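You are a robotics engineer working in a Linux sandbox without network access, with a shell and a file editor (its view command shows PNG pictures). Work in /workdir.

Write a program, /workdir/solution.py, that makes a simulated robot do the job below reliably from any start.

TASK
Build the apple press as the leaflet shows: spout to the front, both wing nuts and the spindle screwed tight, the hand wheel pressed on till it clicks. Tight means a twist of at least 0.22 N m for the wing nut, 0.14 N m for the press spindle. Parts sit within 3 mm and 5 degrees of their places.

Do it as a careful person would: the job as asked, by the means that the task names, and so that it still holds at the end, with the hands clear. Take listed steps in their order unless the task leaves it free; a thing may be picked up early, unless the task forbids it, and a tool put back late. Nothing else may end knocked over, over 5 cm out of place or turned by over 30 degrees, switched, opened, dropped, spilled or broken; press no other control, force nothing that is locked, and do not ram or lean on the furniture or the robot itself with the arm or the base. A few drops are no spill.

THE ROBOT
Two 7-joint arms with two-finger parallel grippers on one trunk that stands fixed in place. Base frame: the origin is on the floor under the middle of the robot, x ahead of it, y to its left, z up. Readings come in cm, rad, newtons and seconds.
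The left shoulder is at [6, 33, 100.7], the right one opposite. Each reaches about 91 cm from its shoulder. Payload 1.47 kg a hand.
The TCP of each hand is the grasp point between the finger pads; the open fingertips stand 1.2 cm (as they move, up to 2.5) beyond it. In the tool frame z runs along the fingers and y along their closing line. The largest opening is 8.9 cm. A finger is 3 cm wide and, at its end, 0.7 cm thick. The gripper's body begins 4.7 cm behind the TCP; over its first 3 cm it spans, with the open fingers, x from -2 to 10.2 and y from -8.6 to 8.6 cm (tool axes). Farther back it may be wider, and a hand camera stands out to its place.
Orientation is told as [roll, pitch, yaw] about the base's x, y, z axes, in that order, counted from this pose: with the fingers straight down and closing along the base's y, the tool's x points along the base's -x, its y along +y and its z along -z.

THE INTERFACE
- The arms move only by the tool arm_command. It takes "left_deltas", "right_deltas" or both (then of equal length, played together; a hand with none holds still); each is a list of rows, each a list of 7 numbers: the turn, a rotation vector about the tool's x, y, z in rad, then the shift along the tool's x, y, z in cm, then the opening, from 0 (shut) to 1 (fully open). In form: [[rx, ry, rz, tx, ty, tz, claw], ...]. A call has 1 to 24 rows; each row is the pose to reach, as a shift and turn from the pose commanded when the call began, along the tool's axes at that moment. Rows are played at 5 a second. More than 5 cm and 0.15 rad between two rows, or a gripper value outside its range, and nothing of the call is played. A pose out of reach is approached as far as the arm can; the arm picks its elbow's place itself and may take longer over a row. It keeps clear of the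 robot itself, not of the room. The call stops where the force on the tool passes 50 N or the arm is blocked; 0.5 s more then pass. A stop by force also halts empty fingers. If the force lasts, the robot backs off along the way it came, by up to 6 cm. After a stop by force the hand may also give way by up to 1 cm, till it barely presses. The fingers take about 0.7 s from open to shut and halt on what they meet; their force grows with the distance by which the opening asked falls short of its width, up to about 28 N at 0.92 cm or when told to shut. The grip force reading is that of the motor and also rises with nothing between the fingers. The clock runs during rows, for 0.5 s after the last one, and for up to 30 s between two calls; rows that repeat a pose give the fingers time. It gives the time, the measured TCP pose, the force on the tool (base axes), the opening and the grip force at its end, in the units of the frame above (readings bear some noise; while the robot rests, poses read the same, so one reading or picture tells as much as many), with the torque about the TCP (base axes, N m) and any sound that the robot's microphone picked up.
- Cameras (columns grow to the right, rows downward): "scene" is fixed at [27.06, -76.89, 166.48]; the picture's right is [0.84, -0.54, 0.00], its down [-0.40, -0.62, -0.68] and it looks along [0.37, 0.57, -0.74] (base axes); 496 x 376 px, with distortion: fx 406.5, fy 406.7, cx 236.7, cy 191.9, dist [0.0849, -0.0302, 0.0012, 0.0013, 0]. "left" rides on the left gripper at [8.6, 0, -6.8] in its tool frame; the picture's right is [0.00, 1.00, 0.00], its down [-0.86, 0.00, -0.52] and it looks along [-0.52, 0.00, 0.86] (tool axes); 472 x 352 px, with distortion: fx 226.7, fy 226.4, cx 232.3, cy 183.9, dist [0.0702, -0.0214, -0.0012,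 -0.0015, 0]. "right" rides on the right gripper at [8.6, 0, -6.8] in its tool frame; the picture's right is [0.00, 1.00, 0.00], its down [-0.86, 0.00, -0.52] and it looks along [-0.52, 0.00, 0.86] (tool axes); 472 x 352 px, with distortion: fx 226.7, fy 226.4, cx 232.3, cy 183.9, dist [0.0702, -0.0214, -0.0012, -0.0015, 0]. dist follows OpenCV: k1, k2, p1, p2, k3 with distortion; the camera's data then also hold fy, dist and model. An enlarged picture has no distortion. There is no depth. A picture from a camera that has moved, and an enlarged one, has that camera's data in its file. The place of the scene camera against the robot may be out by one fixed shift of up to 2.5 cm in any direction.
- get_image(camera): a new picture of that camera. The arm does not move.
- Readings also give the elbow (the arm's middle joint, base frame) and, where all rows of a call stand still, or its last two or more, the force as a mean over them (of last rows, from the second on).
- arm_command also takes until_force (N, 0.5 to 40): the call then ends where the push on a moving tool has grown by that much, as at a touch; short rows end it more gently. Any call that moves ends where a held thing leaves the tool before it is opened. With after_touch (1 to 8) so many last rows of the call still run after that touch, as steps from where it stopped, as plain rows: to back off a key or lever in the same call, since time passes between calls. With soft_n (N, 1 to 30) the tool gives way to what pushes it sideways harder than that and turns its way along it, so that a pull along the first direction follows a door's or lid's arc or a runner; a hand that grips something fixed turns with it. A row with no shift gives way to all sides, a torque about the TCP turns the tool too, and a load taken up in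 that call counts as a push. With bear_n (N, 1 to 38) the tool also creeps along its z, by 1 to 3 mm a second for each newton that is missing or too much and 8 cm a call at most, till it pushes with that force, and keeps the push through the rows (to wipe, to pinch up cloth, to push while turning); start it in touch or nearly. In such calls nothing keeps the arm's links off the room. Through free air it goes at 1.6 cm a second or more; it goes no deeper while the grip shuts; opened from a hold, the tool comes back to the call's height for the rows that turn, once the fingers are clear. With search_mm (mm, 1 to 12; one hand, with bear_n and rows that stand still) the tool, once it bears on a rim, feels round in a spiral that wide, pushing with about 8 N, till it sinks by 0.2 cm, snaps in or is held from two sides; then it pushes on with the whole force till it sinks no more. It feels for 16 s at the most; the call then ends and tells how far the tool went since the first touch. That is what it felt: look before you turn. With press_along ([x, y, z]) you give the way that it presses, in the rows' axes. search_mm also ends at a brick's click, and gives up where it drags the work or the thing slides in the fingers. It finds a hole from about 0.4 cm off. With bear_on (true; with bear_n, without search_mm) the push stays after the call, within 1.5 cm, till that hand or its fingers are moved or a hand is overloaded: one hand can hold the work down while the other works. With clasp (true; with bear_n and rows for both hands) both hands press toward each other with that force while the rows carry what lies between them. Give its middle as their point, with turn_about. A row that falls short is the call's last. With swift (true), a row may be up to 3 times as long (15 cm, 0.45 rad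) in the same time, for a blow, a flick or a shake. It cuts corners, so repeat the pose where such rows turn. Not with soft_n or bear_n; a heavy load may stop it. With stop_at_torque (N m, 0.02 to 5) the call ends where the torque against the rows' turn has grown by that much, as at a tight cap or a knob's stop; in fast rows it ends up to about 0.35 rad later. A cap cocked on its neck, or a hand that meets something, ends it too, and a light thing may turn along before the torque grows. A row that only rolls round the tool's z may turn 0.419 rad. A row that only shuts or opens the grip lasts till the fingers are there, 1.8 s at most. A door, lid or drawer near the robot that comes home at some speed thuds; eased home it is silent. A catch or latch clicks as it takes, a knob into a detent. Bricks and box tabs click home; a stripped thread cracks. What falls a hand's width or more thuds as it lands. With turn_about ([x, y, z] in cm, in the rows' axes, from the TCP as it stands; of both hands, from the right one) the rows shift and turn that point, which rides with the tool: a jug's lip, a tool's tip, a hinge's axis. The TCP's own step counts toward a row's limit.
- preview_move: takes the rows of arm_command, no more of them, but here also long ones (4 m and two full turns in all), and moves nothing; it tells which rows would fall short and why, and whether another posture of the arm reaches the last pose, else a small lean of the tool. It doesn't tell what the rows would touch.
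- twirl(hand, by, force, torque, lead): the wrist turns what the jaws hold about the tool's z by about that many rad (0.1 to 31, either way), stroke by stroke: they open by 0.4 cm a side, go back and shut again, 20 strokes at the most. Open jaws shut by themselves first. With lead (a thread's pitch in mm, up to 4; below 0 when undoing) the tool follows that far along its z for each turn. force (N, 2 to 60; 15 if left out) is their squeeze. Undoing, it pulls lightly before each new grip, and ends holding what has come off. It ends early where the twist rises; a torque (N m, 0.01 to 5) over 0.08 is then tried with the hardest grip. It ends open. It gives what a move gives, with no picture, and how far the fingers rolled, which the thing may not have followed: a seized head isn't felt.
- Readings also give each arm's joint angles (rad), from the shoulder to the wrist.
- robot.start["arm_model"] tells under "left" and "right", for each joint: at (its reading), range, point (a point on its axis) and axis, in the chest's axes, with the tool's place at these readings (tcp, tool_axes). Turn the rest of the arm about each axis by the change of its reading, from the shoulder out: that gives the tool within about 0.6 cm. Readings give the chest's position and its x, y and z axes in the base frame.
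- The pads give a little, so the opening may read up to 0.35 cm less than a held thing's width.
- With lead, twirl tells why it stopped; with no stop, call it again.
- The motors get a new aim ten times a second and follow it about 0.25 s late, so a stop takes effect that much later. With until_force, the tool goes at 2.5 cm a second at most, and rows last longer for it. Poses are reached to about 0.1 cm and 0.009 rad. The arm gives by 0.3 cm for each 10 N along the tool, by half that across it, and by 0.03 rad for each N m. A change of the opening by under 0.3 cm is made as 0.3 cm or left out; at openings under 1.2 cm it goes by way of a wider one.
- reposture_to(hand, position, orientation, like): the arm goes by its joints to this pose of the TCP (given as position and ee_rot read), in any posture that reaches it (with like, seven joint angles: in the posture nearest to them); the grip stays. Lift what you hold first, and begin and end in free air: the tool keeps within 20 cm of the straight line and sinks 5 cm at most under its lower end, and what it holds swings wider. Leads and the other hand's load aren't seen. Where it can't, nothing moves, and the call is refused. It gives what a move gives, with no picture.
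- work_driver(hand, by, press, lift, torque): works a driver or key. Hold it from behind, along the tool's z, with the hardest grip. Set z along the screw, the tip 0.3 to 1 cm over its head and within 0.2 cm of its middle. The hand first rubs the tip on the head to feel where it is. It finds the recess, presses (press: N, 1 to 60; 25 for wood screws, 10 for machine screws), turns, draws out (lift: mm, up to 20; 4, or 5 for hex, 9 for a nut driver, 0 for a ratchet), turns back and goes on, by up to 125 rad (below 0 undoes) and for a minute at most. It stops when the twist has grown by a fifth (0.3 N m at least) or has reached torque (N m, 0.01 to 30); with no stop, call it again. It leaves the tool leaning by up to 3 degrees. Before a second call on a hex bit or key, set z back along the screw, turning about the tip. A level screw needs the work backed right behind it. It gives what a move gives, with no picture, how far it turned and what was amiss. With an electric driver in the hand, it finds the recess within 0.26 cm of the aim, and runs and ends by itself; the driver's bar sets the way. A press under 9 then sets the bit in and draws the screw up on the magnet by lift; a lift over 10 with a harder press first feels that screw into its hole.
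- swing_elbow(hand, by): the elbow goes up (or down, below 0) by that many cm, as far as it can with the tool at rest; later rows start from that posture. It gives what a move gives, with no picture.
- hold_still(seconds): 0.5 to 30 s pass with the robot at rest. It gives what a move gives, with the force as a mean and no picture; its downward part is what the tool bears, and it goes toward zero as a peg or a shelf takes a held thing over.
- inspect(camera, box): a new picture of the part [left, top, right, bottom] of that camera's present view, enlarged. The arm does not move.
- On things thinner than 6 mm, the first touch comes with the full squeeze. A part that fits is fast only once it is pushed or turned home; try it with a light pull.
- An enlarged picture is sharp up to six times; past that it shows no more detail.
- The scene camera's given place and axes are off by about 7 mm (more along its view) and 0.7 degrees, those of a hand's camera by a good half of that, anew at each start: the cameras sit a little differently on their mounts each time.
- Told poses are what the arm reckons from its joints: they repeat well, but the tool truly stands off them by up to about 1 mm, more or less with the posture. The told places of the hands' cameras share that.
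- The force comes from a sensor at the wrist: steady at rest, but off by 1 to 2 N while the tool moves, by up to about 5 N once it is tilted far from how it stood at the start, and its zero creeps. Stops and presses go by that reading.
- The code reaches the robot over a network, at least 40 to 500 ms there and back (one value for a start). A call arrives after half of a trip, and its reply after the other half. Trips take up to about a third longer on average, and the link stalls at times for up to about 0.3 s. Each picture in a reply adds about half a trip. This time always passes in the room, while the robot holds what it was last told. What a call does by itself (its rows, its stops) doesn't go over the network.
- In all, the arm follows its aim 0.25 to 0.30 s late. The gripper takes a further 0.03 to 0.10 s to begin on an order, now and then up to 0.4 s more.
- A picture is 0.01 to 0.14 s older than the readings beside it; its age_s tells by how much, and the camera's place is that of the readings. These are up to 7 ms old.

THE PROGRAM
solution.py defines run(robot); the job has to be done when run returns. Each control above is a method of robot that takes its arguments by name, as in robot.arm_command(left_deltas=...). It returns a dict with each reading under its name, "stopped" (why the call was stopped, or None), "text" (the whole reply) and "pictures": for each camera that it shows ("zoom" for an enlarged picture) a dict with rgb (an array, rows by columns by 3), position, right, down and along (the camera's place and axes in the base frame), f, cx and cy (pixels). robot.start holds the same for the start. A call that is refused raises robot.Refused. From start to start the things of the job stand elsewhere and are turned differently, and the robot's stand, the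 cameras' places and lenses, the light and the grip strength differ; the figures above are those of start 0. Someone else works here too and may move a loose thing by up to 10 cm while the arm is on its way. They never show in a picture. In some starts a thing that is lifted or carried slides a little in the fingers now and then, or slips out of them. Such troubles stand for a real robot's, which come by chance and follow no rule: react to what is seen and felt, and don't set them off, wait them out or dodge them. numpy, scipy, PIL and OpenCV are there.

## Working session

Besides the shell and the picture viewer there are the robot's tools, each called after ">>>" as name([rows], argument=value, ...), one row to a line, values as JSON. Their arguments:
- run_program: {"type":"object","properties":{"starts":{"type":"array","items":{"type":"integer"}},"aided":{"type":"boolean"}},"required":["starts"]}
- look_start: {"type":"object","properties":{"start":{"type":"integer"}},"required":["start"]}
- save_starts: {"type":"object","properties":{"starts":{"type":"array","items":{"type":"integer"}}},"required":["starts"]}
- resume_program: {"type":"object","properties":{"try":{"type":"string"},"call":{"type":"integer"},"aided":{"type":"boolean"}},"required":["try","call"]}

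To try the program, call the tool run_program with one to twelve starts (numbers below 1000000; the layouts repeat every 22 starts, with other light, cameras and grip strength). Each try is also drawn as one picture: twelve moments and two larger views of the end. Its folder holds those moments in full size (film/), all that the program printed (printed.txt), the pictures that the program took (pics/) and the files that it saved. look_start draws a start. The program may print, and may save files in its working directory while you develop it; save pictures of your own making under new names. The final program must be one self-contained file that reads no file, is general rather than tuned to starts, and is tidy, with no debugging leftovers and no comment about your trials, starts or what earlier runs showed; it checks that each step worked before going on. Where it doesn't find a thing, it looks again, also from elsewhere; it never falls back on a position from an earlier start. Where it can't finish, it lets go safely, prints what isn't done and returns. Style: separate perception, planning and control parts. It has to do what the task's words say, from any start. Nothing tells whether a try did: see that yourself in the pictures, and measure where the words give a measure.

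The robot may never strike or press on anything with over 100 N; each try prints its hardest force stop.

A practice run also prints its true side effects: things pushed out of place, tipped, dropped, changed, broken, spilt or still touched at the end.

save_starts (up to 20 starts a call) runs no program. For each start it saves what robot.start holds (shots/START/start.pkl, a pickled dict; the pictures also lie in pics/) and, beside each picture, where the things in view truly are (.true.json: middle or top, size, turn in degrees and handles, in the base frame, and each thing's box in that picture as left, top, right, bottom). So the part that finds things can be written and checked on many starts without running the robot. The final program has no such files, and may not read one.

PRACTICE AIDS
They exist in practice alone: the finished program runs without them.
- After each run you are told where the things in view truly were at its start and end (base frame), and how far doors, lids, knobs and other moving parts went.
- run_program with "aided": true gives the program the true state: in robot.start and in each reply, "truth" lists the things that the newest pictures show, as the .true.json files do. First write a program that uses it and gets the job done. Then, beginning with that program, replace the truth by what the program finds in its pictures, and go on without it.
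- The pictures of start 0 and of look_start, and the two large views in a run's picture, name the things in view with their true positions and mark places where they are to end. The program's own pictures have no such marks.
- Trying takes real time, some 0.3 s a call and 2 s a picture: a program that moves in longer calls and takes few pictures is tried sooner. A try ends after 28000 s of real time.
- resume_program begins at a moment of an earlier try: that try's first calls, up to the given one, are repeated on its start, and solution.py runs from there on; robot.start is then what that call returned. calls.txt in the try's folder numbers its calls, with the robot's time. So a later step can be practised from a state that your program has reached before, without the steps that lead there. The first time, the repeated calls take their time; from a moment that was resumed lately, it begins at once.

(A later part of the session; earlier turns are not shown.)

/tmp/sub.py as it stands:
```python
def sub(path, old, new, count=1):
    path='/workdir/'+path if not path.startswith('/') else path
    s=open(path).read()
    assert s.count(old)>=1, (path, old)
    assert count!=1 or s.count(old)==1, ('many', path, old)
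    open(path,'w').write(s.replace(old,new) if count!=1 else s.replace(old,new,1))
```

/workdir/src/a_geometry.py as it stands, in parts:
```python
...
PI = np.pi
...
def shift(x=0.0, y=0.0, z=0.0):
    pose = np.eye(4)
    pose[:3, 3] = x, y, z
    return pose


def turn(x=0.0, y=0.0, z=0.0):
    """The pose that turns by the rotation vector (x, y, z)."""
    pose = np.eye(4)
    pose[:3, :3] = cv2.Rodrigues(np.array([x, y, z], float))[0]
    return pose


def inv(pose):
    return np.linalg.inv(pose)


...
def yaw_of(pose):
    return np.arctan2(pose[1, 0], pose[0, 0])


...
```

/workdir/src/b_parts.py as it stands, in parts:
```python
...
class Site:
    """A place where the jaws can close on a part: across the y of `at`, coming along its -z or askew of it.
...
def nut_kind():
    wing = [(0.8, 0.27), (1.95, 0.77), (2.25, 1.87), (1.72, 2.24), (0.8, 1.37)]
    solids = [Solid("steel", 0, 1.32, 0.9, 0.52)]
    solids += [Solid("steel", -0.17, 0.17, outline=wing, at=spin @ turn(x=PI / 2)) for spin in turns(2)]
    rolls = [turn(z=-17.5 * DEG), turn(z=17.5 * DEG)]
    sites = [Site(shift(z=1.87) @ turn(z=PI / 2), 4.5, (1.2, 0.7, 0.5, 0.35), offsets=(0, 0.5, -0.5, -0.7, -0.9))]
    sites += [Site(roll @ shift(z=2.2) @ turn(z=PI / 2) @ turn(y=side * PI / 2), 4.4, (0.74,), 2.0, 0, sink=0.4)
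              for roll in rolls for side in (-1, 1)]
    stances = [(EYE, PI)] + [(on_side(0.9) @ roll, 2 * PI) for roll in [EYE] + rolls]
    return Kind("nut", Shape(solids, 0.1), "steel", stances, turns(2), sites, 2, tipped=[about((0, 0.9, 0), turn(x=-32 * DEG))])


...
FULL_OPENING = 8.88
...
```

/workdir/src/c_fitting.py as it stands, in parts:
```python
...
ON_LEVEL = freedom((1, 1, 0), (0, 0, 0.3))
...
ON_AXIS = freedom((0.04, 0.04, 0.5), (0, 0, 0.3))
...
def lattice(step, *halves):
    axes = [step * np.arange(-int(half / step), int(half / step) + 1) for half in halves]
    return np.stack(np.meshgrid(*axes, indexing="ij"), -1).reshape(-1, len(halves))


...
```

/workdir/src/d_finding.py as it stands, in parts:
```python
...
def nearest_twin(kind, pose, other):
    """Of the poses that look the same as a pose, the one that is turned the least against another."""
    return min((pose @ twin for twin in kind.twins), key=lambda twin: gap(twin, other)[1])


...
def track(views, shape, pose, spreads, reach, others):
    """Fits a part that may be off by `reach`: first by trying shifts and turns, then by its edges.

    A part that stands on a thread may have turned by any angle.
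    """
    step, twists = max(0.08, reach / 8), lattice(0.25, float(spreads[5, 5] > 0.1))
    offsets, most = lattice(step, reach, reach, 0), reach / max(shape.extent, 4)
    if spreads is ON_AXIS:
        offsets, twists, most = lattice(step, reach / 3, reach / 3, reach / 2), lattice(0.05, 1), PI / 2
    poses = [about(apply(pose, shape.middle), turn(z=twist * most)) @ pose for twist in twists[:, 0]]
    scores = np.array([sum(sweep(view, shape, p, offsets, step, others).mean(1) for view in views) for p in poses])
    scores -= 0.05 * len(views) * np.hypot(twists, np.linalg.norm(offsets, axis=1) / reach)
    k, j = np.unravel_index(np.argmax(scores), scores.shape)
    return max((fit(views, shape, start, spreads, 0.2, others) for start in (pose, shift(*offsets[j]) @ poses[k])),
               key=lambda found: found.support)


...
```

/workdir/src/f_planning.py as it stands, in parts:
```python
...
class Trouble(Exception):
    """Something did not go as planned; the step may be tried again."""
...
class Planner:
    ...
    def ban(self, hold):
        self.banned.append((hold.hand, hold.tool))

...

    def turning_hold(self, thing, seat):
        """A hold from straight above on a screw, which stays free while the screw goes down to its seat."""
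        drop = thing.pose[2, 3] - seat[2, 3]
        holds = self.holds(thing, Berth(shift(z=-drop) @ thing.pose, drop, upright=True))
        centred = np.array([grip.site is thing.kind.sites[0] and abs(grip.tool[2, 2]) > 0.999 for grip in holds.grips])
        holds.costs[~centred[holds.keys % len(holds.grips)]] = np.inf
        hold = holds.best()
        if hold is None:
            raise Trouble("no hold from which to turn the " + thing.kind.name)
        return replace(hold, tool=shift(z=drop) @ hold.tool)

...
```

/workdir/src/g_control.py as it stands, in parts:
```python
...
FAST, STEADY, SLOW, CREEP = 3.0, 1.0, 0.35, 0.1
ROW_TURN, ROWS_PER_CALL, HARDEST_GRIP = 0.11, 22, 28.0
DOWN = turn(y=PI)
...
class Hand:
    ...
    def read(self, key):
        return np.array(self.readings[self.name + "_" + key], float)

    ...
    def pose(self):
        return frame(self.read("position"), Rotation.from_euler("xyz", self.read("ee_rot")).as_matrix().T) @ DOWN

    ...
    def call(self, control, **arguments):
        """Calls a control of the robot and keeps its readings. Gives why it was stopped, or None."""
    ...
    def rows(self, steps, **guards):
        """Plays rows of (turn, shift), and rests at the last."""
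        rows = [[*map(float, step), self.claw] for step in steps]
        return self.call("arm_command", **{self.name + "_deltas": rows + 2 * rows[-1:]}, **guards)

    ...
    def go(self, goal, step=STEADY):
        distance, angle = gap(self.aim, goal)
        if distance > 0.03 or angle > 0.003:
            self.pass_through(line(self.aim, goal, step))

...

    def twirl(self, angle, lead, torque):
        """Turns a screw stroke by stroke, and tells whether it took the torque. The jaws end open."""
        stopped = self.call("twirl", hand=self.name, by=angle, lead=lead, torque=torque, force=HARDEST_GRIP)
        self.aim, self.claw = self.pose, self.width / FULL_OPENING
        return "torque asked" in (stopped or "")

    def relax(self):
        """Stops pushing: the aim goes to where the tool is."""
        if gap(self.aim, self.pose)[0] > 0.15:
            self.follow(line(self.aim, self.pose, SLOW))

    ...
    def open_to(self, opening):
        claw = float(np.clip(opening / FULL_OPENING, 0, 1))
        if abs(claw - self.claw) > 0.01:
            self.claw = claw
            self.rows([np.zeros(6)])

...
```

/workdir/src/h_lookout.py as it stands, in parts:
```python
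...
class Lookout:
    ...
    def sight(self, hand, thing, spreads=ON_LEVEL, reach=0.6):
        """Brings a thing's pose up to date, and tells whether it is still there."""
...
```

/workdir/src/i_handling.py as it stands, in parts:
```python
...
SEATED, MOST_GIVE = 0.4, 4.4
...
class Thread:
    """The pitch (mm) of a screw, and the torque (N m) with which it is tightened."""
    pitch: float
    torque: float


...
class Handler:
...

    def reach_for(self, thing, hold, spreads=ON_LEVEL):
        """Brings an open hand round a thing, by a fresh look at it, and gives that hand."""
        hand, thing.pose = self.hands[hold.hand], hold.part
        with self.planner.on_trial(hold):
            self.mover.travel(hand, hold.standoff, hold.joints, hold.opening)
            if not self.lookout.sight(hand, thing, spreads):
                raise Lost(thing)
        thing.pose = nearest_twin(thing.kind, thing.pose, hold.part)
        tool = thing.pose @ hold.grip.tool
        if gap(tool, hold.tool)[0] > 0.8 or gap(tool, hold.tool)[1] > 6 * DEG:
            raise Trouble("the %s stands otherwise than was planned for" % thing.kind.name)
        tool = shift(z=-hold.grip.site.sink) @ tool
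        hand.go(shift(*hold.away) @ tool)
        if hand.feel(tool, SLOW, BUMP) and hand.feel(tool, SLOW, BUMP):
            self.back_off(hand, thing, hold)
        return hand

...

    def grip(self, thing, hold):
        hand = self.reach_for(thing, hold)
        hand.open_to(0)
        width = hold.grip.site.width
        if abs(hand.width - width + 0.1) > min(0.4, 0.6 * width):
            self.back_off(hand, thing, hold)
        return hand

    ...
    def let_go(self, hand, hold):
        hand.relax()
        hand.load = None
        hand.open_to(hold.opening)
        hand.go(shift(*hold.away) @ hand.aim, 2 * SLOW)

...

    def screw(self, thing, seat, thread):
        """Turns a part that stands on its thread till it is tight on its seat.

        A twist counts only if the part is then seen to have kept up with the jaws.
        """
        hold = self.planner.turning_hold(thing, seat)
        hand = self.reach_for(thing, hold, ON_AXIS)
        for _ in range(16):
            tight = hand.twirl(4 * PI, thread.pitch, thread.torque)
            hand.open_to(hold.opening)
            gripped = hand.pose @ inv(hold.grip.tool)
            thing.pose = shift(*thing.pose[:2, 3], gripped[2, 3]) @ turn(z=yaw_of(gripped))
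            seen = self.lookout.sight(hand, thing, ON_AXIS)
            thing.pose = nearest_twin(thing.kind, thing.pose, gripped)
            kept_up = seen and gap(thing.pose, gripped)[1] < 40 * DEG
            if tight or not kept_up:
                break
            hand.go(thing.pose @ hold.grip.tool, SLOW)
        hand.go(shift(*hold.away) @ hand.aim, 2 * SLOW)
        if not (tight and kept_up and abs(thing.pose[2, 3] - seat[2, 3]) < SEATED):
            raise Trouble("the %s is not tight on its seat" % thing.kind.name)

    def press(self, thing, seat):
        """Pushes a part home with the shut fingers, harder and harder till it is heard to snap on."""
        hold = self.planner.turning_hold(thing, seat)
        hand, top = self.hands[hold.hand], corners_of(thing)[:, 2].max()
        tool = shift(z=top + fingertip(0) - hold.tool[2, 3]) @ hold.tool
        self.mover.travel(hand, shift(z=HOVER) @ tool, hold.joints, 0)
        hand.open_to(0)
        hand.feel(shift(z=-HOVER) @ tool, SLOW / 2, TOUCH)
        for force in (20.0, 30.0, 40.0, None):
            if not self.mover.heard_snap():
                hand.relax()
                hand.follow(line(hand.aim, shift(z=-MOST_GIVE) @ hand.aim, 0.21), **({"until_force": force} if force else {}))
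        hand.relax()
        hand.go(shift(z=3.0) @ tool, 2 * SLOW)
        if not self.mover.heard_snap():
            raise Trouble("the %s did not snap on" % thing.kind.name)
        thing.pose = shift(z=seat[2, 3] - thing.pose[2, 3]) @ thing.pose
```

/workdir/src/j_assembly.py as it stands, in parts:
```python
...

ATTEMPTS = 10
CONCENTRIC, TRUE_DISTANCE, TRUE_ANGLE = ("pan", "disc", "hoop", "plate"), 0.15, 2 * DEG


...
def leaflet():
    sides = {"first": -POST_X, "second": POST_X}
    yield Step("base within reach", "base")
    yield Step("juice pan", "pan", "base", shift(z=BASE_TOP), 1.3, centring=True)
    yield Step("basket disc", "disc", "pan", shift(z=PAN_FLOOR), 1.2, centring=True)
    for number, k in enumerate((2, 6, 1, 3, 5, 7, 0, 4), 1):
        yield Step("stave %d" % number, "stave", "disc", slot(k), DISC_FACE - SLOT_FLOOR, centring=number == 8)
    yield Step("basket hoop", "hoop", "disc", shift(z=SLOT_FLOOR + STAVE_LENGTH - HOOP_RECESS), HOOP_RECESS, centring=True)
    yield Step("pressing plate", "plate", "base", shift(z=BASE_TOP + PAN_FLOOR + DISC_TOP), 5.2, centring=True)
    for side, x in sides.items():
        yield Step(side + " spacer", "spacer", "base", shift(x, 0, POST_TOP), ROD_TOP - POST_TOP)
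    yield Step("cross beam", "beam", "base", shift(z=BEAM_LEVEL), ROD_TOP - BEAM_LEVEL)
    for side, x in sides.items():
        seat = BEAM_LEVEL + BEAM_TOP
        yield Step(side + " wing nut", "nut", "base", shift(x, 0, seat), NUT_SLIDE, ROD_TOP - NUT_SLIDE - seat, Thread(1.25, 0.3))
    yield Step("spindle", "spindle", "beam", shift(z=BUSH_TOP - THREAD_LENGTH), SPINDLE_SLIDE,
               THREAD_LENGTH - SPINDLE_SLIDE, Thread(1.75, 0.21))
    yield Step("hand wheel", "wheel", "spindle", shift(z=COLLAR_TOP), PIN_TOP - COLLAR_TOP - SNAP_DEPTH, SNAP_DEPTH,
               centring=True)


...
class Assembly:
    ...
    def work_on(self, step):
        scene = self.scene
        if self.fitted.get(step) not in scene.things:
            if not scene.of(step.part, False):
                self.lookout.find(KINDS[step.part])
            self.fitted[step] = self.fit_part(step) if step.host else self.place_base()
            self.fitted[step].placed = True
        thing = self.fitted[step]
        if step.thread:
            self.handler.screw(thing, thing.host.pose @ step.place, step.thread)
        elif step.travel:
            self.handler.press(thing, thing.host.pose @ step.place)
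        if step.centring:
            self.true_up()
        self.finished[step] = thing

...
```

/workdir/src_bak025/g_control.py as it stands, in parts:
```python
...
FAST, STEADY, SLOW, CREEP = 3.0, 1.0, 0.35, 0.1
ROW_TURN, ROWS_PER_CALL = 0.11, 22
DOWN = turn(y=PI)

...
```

```bash
cd /workdir && python3 - <<'EOF'
exec(open('tools/sub.py').read())
sub('src/b_parts.py','''              for roll in rolls for side in (-1, 1)]
''','''              for roll in rolls for side in (-1, 1)]
    sites += [Site(shift(z=1.32), 1.8, (0.85,), 30.0, 0)]
''')
sub('src/d_finding.py','lattice(step, reach / 3, reach / 3, reach / 2)','lattice(step, step, step, reach / 2)')
sub('src/f_planning.py','def turning_hold(self, thing, seat):','def turning_hold(self, thing, seat, site=0):')
sub('src/f_planning.py','''on a screw, which stays free while the screw goes down to its seat."""''','''on one of a screw's sites, which stays free while the screw goes down to its seat."""''')
sub('src/f_planning.py','thing.kind.sites[0] and','thing.kind.sites[site] and')
s=open('src/g_control.py').read()
a=s.index('    def twirl('); b=s.index('    def relax(')
s=s[:a]+'''    def twirl(self, angle, lead):
        """Turns a screw stroke by stroke, and tells whether it came to a stop. The jaws end open."""
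        stopped = self.call("twirl", hand=self.name, by=angle, lead=lead, torque=SNUG, force=HARDEST_GRIP)
        self.aim, self.claw = self.pose, self.width / FULL_OPENING
        return stopped is not None

    def twist(self, torque):
        """Rolls the shut hand slowly clockwise, and tells whether what it holds took the torque."""
        unloaded, reached = self.read("ft_torque")[2], False
        for _ in range(4):
            missing = torque - (self.read("ft_torque")[2] - unloaded)
            stopped = self.rows([(0, 0, 0.02 * (k + 1), 0, 0, 0) for k in range(ROWS_PER_CALL)], stop_at_torque=max(missing, 0.02))
            self.aim = self.pose
            if reached := self.read("ft_torque")[2] - unloaded > 0.9 * torque:
                break
        return reached

'''+s[b:]
s=s.replace('ROW_TURN, ROWS_PER_CALL, HARDEST_GRIP = 0.11, 22, 28.0','ROW_TURN, ROWS_PER_CALL = 0.11, 22\nHARDEST_GRIP, SNUG = 28.0, 0.08')
open('src/g_control.py','w').write(s)
s=open('src/i_handling.py').read()
a=s.index('    def screw('); b=s.index('    def press(')
s=s[:a]+'''    def run_down(self, thing, seat, thread):
        """Turns a part that stands on its thread till it meets its seat."""
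        hold = self.planner.turning_hold(thing, seat)
        hand = self.reach_for(thing, hold, ON_AXIS)
        for _ in range(8):
            stopped = hand.twirl(4 * PI, thread.pitch)
            hand.open_to(hold.opening)
            gripped = hand.pose @ inv(hold.grip.tool)
            thing.pose = shift(*thing.pose[:2, 3], gripped[2, 3]) @ turn(z=yaw_of(gripped))
            if not self.lookout.sight(hand, thing, ON_AXIS) or stopped:
                break
            hand.go(nearest_twin(thing.kind, thing.pose, gripped) @ hold.grip.tool, SLOW)
        hand.go(shift(*hold.away) @ hand.aim, 2 * SLOW)
        if abs(thing.pose[2, 3] - seat[2, 3]) > SEATED:
            raise Trouble("the %s has not gone down to its seat" % thing.kind.name)
        thing.pose = shift(z=seat[2, 3] - thing.pose[2, 3]) @ thing.pose

    def tighten(self, thing, seat, thread):
        """Tightens a seated screw in a grip that can't slide round it."""
        hold = self.planner.turning_hold(thing, seat, thread.site)
        hand = self.grip(thing, hold, ON_AXIS)
        tight = hand.twist(thread.torque)
        self.let_go(hand, hold)
        if not (tight and self.lookout.sight(hand, thing, ON_AXIS)):
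            self.planner.ban(hold)
            raise Trouble("the %s is not tight" % thing.kind.name)
        thing.pose = shift(z=seat[2, 3] - thing.pose[2, 3]) @ thing.pose

'''+s[b:]
open('src/i_handling.py','w').write(s)
sub('src/i_handling.py','''    """The pitch (mm) of a screw, and the torque (N m) with which it is tightened."""
    pitch: float
    torque: float
''','''    """The pitch (mm) of a screw, the torque (N m) with which it is tightened, and the number of the site for that."""
    pitch: float
    torque: float
    site: int
''')
sub('src/i_handling.py','''    def grip(self, thing, hold):
        hand = self.reach_for(thing, hold)''','''    def grip(self, thing, hold, spreads=ON_LEVEL):
        hand = self.reach_for(thing, hold, spreads)''')
sub('src/i_handling.py','def reach_for(self, thing, hold, spreads=ON_LEVEL):','def reach_for(self, thing, hold, spreads):')
sub('src/j_assembly.py','Thread(1.25, 0.3)','NUT_THREAD')
sub('src/j_assembly.py','Thread(1.75, 0.21)','SPINDLE_THREAD')
sub('src/j_assembly.py','''ATTEMPTS = 10
''','''ATTEMPTS = 10
NUT_THREAD, SPINDLE_THREAD = Thread(1.25, 0.33, -1), Thread(1.75, 0.21, 0)
''')
sub('src/j_assembly.py','''            self.handler.screw(thing, thing.host.pose @ step.place, step.thread)
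''','''            self.handler.run_down(thing, thing.host.pose @ step.place, step.thread)
            self.handler.tighten(thing, thing.host.pose @ step.place, step.thread)
''')
EOF
grep -n "def lattice" -A4 src/c_fitting.py | head -5; ./res.sh 034_start9 first_wing_nut spindle
```

```text
262:def lattice(step, *halves):
263-    axes = [step * np.arange(-int(half / step), int(half / step) + 1) for half in halves]
264-    return np.stack(np.meshgrid(*axes, indexing="ij"), -1).reshape(-1, len(halves))
265-
266-
2796 solution.py
resume 034_start9 call 650
```

>>> resume_program(try="034_start9", call=650, aided=true)

```text
start 9: the program ran to its end; ended at 2060 s after 91 calls; force stops 0; side effects: none; picture: runs/035_start9/film.png
truly, at the start (base frame, cm): apple press base middle [74.2, -10.1, 82.9], turned -90.0 degrees; juice pan middle [76.7, 13.5, 75.2], turned -91.0 degrees; basket disc middle [82.8, -35.1, 75.6], turned -85.0 degrees; basket stave middle [55.4, 26.6, 78.3], turned -100.0 degrees; basket stave middle [54.6, 22.1, 78.3], turned -100.0 degrees; basket stave middle [53.8, 17.5, 78.3], turned -100.0 degrees; basket stave middle [53.0, 13.0, 78.3], turned -100.0 degrees; basket stave middle [61.7, 25.5, 78.3], turned -100.0 degrees; basket stave middle [60.9, 20.9, 78.3], turned -100.0 degrees; basket stave middle [60.1, 16.4, 78.3], turned -100.0 degrees; basket stave middle [59.3, 11.9, 78.3], turned -100.0 degrees; basket hoop middle [79.9, -54.4, 74.8], turned -55.0 degrees; pressing plate middle [74.5, 30.1, 77.1], turned -86.0 degrees; cross beam middle [52.6, -7.4, 75.6], turned -89.0 degrees; brass spacer middle [64.6, -28.3, 76.0], turned -168.0 degrees; brass spacer middle [59.8, -21.0, 76.0], turned 141.0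 degrees
truly, at the end (base frame, cm): apple press base middle [64.0, -9.9, 82.9], turned -77.0 degrees; juice pan middle [62.4, -10.2, 76.5], turned -78.0 degrees; basket disc middle [64.0, -10.0, 77.3], turned -77.0 degrees; basket stave middle [68.8, -8.9, 80.0], turned 104.0 degrees; basket stave middle [68.2, -12.6, 80.0], turned -122.0 degrees; basket stave middle [66.6, -5.8, 80.0], turned 148.0 degrees; basket stave middle [59.8, -7.4, 80.0], turned -122.0 degrees; basket stave middle [61.4, -14.2, 80.0], turned 148.0 degrees; basket stave middle [59.3, -11.2, 80.0], turned -77.0 degrees; basket stave middle [65.2, -14.8, 80.0], turned -166.0 degrees; basket stave middle [62.9, -5.2, 80.0], turned -167.0 degrees; basket hoop middle [64.0, -10.0, 83.2], turned -76.0 degrees; pressing plate middle [64.0, -9.9, 82.0], turned -117.0 degrees; cross beam middle [64.1, -9.9, 89.1], turned -77.0 degrees; brass spacer middle [66.4, -20.3, 85.5], turned -170.0 degrees; brass spacer middle [61.7, 0.7, 85.5], turned 155.0 degrees
second wing nut: the nut is not tight
second wing nut: the nut stands otherwise than was planned for
second wing nut: the nut is not tight
second wing nut: the nut stands otherwise than was planned for
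second wing nut: no hold from which to turn the nut
second wing nut: no hold from which to turn the nut
undone ['second wing nut'] cpu 9
```

```bash
cd /workdir; R=$(ls -d runs/035*); grep "twirl\|TROUBLE\|refit nut\|refit spindle\|NOT\|stop_at\|=====\|travel" $R/log.txt | sed 's/twirl {[^}]*}/twirl/' | cut -c1-230 | tail -n +8; grep "twir\|0.44" $R/full.txt | cut -c1-190
```

```text
[673] twirl -> fingers rolled: 12.566 | strokes: 6
[675] refit nut sup 0.93 n276 [ 0.006 -0.006 -0.047] [0. 0. 0.] 
[677] twirl -> fingers rolled: 12.566 | strokes: 6
[679] refit nut sup 0.91 n268 [0.003 0.007 0.037] [ 0.    0.   -0.04] 
[681] twirl -> fingers rolled: 12.392 | strokes: 7 | stopped: the twist at the wrist rose to the torque asked for
[683] refit nut sup 0.86 n260 [ 0.008 -0.005 -0.155] [ 0.    0.   -0.83] 
[685] travel right [ 66.4 -20.4  97.9] calls 1 miss [-0.016  0.03  -0.032] [-0.08 -0.14  0.06] dq 0.15
[686] refit nut sup 0.91 n237 [ 0.001  0.076 -0.07 ] [ 0.    0.   -0.21] 
[691] arm_command {'stop_at_torque': np.float64(0.37)} -> stopped in row 17 (right hand): the torque grew by the amount asked; the commanded pose is now the measured one
[692] arm_command {'stop_at_torque': np.float64(0.36)} -> stopped in row 3 (right hand): the torque grew by the amount asked; the commanded pose is now the measured one
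[693] arm_command {'stop_at_torque': np.float64(0.41000000000000003)} -> stopped in row 3 (right hand): the torque grew by the amount asked; the commanded pose is now the measured one
[695] TROUBLE Trouble('the nut is not tight') ['work_on:2757', 'work_on:2565', 'tighten:2419']
[695] ===== second wing nut cpu 5
[697] travel right [ 66.4 -20.3  98.4] calls 2 miss [-0.007  0.014  0.028] [-0.22 -0.05 -0.22] dq 0.08
[698] refit nut sup 0.86 n280 [-0.001 -0.07   0.112] [  0.     0.   -22.52] 
[698] TROUBLE Trouble('the nut stands otherwise than was planned for') ['work_on:2757', 'work_on:2564', 'run_down:2397', 'reach_for:2255']
[698] ===== second wing nut cpu 6
[699] travel right [ 66.4 -20.4  98.5] calls 1 miss [ 0.074 -0.016  0.026] [-0.09  0.13 -0.12] dq 0.02
[700] refit nut sup 0.85 n270 [0.    0.003 0.016] [ 0.    0.   -0.02] 
[702] twirl -> fingers rolled: 0.0 | strokes: 2 | stopped: the twist at the wrist rose to the torque asked for
[704] refit nut sup 0.84 n269 [ 0.001 -0.012 -0.026] [0.   0.   2.56] 
[706] travel right [ 66.4 -20.4  97.9] calls 1 miss [-0.037  0.023  0.038] [-0.17  0.02 -0.36] dq 0.27
[707] refit nut sup 0.87 n268 [-0.02   0.002  0.033] [0.   0.   0.43] 
[712] arm_command {'stop_at_torque': np.float64(0.050000000000000044)} -> stopped in row 2 (right hand): the torque grew by the amount asked; the commanded pose is now the measured one
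[713] arm_command {'stop_at_torque': np.float64(0.55)} -> stopped in row 9 (right hand): the torque grew by the amount asked; the commanded pose is now the measured one
[714] arm_command {'stop_at_torque': np.float64(0.25)} -> stopped in row 3 (right hand): the torque grew by the amount asked; the commanded pose is now the measured one
[716] TROUBLE Trouble('the nut is not tight') ['work_on:2757', 'work_on:2565', 'tighten:2419']
[716] ===== second wing nut cpu 7
[717] travel right [ 66.4 -20.4  98.5] calls 1 miss [ 0.012  0.012 -0.015] [ 0.11 -0.01  0.33] dq 0.02
[718] refit nut sup 0.85 n280 [0.078 0.012 0.085] [  0.     0.   -10.22] 
[718] TROUBLE Trouble('the nut stands otherwise than was planned for') ['work_on:2757', 'work_on:2564', 'run_down:2397', 'reach_for:2255']
[718] ===== second wing nut cpu 7
[719] travel right [ 66.4 -20.4  98.6] calls 1 miss [ 0.015 -0.01   0.01 ] [ 0.08 -0.14  0.35] dq 0.01
[720] refit nut sup 0.86 n270 [-0.007 -0.009 -0.014] [0.   0.   0.02] 
[722] twirl -> fingers rolled: 0.0 | strokes: 2 | stopped: the twist at the wrist rose to the torque asked for
[724] refit nut sup 0.83 n259 [-0.003 -0.007 -0.021] [0.   0.   0.27] 
[725] TROUBLE Trouble('no hold from which to turn the nut') ['work_on:2757', 'work_on:2565', 'tighten:2413', 'turning_hold:1585']
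[725] ===== second wing nut cpu 8
[726] travel right [ 66.4 -20.4  98.5] calls 1 miss [ 0.014 -0.025 -0.012] [ 0.08 -0.14  0.24] dq 0.01
[727] refit nut sup 0.87 n270 [-0.002  0.003  0.073] [-0.   -0.   -0.18] 
[730] twirl -> fingers rolled: 0.0 | strokes: 2 | stopped: the twist at the wrist rose to the torque asked for
[732] refit nut sup 0.83 n272 [-0.006 -0.009  0.009] [0. 0. 6.] 
[733] TROUBLE Trouble('no hold from which to turn the nut') ['work_on:2757', 'work_on:2565', 'tighten:2413', 'turning_hold:1585']
[733] ===== second wing nut cpu 8
[734] travel right [ 66.4 -20.4  98.5] calls 1 miss [-0.039  0.    -0.012] [-0.    0.    0.01] dq 0.01
[735] refit nut sup 0.84 n271 [-0.073  0.017  0.   ] [ 0.   -0.   -0.03] 
[738] twirl -> fingers rolled: 0.0 | strokes: 2 | stopped: the twist at the wrist rose to the torque asked for
[740] refit nut sup 0.83 n269 [ 0.006  0.005 -0.032] [0.   0.   2.02] 
[741] TROUBLE Trouble('no hold from which to turn the nut') ['work_on:2757', 'work_on:2565', 'tighten:2413', 'turning_hold:1585']
[673] t1764.3 r twir  -> [66.37, -20.39, 94.02] [0.007, 0.002, -2.92] w6.71 F[0.4, -0.2, -0.4] T[0.03, 0.08, 0.01] g0.1
[677] t1823.4 r twir  -> [66.39, -20.4, 93.69] [-0.004, -0.014, -2.922] w6.71 F[0.3, -0.4, -0.6] T[0.05, 0.07, 0.01] g0.2
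[681] t1889.2 r twir  -> [66.36, -20.41, 93.63] [-0.004, 0.009, -2.894] w6.71 F[0.4, -0.5, -0.6] T[0.08, 0.08, 0.01] g0.1
[690] t1911.2 r arm_ n24 [0.   0.   0.44 0.   0.   0.   0.  ] -> [66.39, -20.33, 92.84] [-0.002, 0.0, 1.361] w1.72 F[-0.9, -0.5, 0.3] T[0.06, 0.07, -0.05] g28.4
[691] t1918.1 r arm_ n24 [0.   0.   0.44 0.   0.   0.   0.  ] -> [66.4, -20.34, 92.84] [-0.002, 0.0, 1.051] w1.67 F[0.0, -0.6, -0.6] T[0.16, 0.06, -0.04] g27.7
[692] t1919.2 r arm_ n24 [0.   0.   0.44 0.   0.   0.   0.  ] -> [66.39, -20.35, 92.84] [-0.002, 0.0, 1.04] w1.67 F[0.3, -0.3, -0.4] T[0.05, 0.2, -0.09] g28.3
[693] t1920.5 r arm_ n24 [0.   0.   0.44 0.   0.   0.   0.  ] -> [66.39, -20.35, 92.84] [-0.002, 0.0, 1.016] w1.67 F[-0.3, -0.8, -0.2] T[0.06, 0.14, -0.01] g28.0
[702] t1952.1 r twir  -> [66.36, -20.39, 93.49] [0.004, -0.002, 2.979] w6.71 F[0.4, -0.4, -0.5] T[0.06, 0.08, 0.01] g0.1
[711] t1974.9 r arm_ n24 [0.   0.   0.44 0.   0.   0.   0.  ] -> [66.39, -20.39, 92.94] [-0.002, -0.002, -2.114] w1.67 F[-0.5, -0.4, -0.1] T[-0.08, 0.15, 0.36] g28.2
[712] t1975.8 r arm_ n24 [0.   0.   0.44 0.   0.   0.   0.  ] -> [66.39, -20.39, 92.94] [0.0, -0.002, -2.117] w1.67 F[0.3, -0.1, -0.7] T[0.08, 0.06, -0.14] g28.3
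[713] t1980.1 r arm_ n24 [0.   0.   0.44 0.   0.   0.   0.  ] -> [66.39, -20.39, 92.94] [0.0, -0.002, -2.25] w1.67 F[0.3, -0.5, -0.6] T[0.25, 0.1, 0.16] g28.6
[714] t1981.0 r arm_ n24 [0.   0.   0.44 0.   0.   0.   0.  ] -> [66.39, -20.39, 92.94] [0.0, -0.002, -2.255] w1.67 F[0.2, -0.1, -0.6] T[-0.02, 0.09, 0.02] g27.8
[722] t2007.8 r twir  -> [66.47, -20.42, 93.55] [-0.002, 0.002, 2.855] w6.71 F[0.6, -0.4, -0.6] T[0.06, 0.11, 0.02] g0.1
[725] t2012.1 r arm_ n10 [ 0.     0.     0.     0.01  -0.01  -5.     0.777] -> [66.45, -20.44, 98.61] [-0.002, 0.002, 2.855] w6.71 F[0.6, -0.4, -0.6] T[0.07, 0.12, 0.01] g0.1
[730] t2031.5 r twir  -> [66.38, -20.4, 93.53] [-0.002, 0.0, 2.845] w6.71 F[0.4, -0.4, -0.6] T[0.07, 0.09, 0.01] g0.0
[738] t2055.2 r twir  -> [66.34, -20.38, 93.5] [-0.002, 0.002, 2.958] w6.71 F[0.5, -0.5, -0.4] T[0.08, 0.09, 0.01] g0.0
```

```bash
cd /workdir && cat src/e_kinematics.py | sed -n 14,107p
```

```text
    """Poses moved by offsets in the base frame; both broadcast."""
    shape = np.broadcast_shapes(poses.shape[:-2], np.shape(offsets)[:-1])
    moved = np.broadcast_to(poses, shape + (4, 4)).copy()
    moved[..., :3, 3] += offsets
    return moved


def carried(poses, balls):
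    """Balls (x, y, z, radius) that are given in the tool frame, for each of many tool poses."""
    centres = balls[:, :3] @ poses[..., :3, :3].swapaxes(-1, -2) + poses[..., None, :3, 3]
    return np.concatenate([centres, np.broadcast_to(balls[:, 3:], centres.shape[:-1] + (1,))], -1)


class Arm:
    """Forward and inverse kinematics of one arm, for many postures at once."""

    STRAIGHTEST_ELBOW = 2.43
    KEEP_NEAR_ZERO = np.array([0, 0, 0.6, 0, 0.15, 0, 0])

    def __init__(self, model, chest):
        self.rest = np.array(model["at"])
        self.low, self.high = (np.array(model["range"]) + (0.1, -0.1)).T
        self.low[3], self.high[3], self.high[5] = 0.5, self.STRAIGHTEST_ELBOW, 2.3
        self.points, self.axes = apply(chest, model["point"]), unit(model["axis"]) @ chest[:3, :3].T
        self.tool = chest @ frame(model["tcp"], model["tool_axes"])
        self.shoulder = self.points[0]
        self.crosses = np.array([np.cross(np.eye(3), axis) for axis in self.axes])

    def chain(self, joints):
        """Per posture: the tool's pose, a point on each joint's axis and the direction of that axis."""
        count = len(joints)
        rotation, offset = np.tile(np.eye(3), (count, 1, 1)), np.zeros((count, 3))
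        points, axes = np.empty((count, 7, 3)), np.empty((count, 7, 3))
        for k, cross in enumerate(self.crosses):
            points[:, k], axes[:, k] = rotation @ self.points[k] + offset, rotation @ self.axes[k]
            angle = (joints[:, k] - self.rest[k])[:, None, None]
            rotation = rotation @ (np.eye(3) + np.sin(angle) * cross + (1 - np.cos(angle)) * (cross @ cross))
            offset = points[:, k] - rotation @ self.points[k]
        tools = np.tile(EYE, (count, 1, 1))
        tools[:, :3, :3], tools[:, :3, 3] = rotation @ self.tool[:3, :3], rotation @ self.tool[:3, 3] + offset
        return tools, points, axes

    def seeds(self, poses):
        wrists = poses[:, :3, 3] - 25 * poses[:, :3, 2] - self.shoulder
        bearing = np.arctan2(wrists[:, 1], wrists[:, 0])
        outward = np.cos(bearing) * poses[:, 0, 2] + np.sin(bearing) * poses[:, 1, 2]
        joints = np.tile([0, 0.3, 0, 1.7, 0, 0, 0.0], (len(poses), 1))
        joints[:, 0], joints[:, 5] = bearing * self.axes[0, 2], 1.4 - np.arctan2(outward, -poses[:, 2, 2])
        tools, _, axes = self.chain(joints)
        have, want = tools[:, :3, 0], poses[:, :3, 0]
        joints[:, 6] = np.arctan2((np.cross(have, want) * axes[:, 6]).sum(1), (have * want).sum(1))
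        return joints

    def solve(self, poses, seeds=None):
        """Postures for tool poses, with the elbow up, and which of them are good. Given seeds, it stays near them."""
        poses = poses.reshape(-1, 4, 4)
        fresh = seeds is None
        joints = self.seeds(poses) if fresh else np.array(np.broadcast_to(seeds, (len(poses), 7)))
        miss = np.full(len(poses), np.inf)
        active = np.flatnonzero(np.linalg.norm(poses[:, :3, 3] - 24.7 * poses[:, :3, 2] - self.shoulder, axis=1) < 73)
        for round_ in range(24 if fresh else 12):
            if not len(active):
                break
            tools, points, axes = self.chain(joints[active])
            turned = poses[active, :3, :3] @ tools[:, :3, :3].swapaxes(1, 2)
            error = np.hstack([(poses[active, :3, 3] - tools[:, :3, 3]) / 30, Rotation.from_matrix(turned).as_rotvec()])
            miss[active] = np.linalg.norm(error, axis=1)
            jacobian = np.concatenate([np.cross(axes, tools[:, None, :3, 3] - points) / 30, axes], 2)
            bias = -self.KEEP_NEAR_ZERO * joints[active] * (fresh and round_ < 14)
            error -= (bias[:, None] @ jacobian)[:, 0]
            step = bias + (jacobian @ np.linalg.solve(jacobian.swapaxes(1, 2) @ jacobian + 4e-4 * np.eye(6), error[..., None]))[..., 0]
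            largest = np.abs(step).max(1)
            joints[active] += step * np.minimum(1, 0.45 / (largest + 1e-9))[:, None]
            joints[active, 3] = np.minimum(joints[active, 3], self.STRAIGHTEST_ELBOW + 0.1)
            active = active[(largest > 0.01) | (miss[active] > 1e-3)]
        if fresh:
            joints[:, 6] = wrap(joints[:, 6])
        return joints, (miss < 4e-3) & (joints > self.low).all(1) & (joints < self.high).all(1)

    def strain(self, joints):
        """How awkward postures are: stretched, twisted, or near a limit or the wrist's dead point."""
        size = np.abs(joints)
        return (1.5 * ramp(size[:, 3], 2.1, self.STRAIGHTEST_ELBOW) + 1.2 * ramp(size[:, 6], 2.3, 3.0) + 0.05 * size[:, 6]
                + 0.6 * size[:, 2] + 0.3 * size[:, 4] + 0.5 * ramp(size[:, 5], 0.25, 0.0))

    def forearm(self, joints):
        """Balls that cover the forearm and the wrist."""
        _, points, axes = self.chain(joints)
        wrist = points[:, 5]
        back = axes[:, 4] * np.sign(((points[:, 3] - wrist) * axes[:, 4]).sum(1, keepdims=True))
        centres = [wrist + length * back for length in (12, 18, 24)]
        for side in (-axes[:, 5], axes[:, 5]):
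            centres += [wrist + 3.5 * side, wrist + 6 * back + 2.5 * side, (wrist + points[:, 6]) / 2 + side]
        return np.pad(np.stack(centres, 1), ((0, 0), (0, 0), (0, 1)), constant_values=6.0)
```

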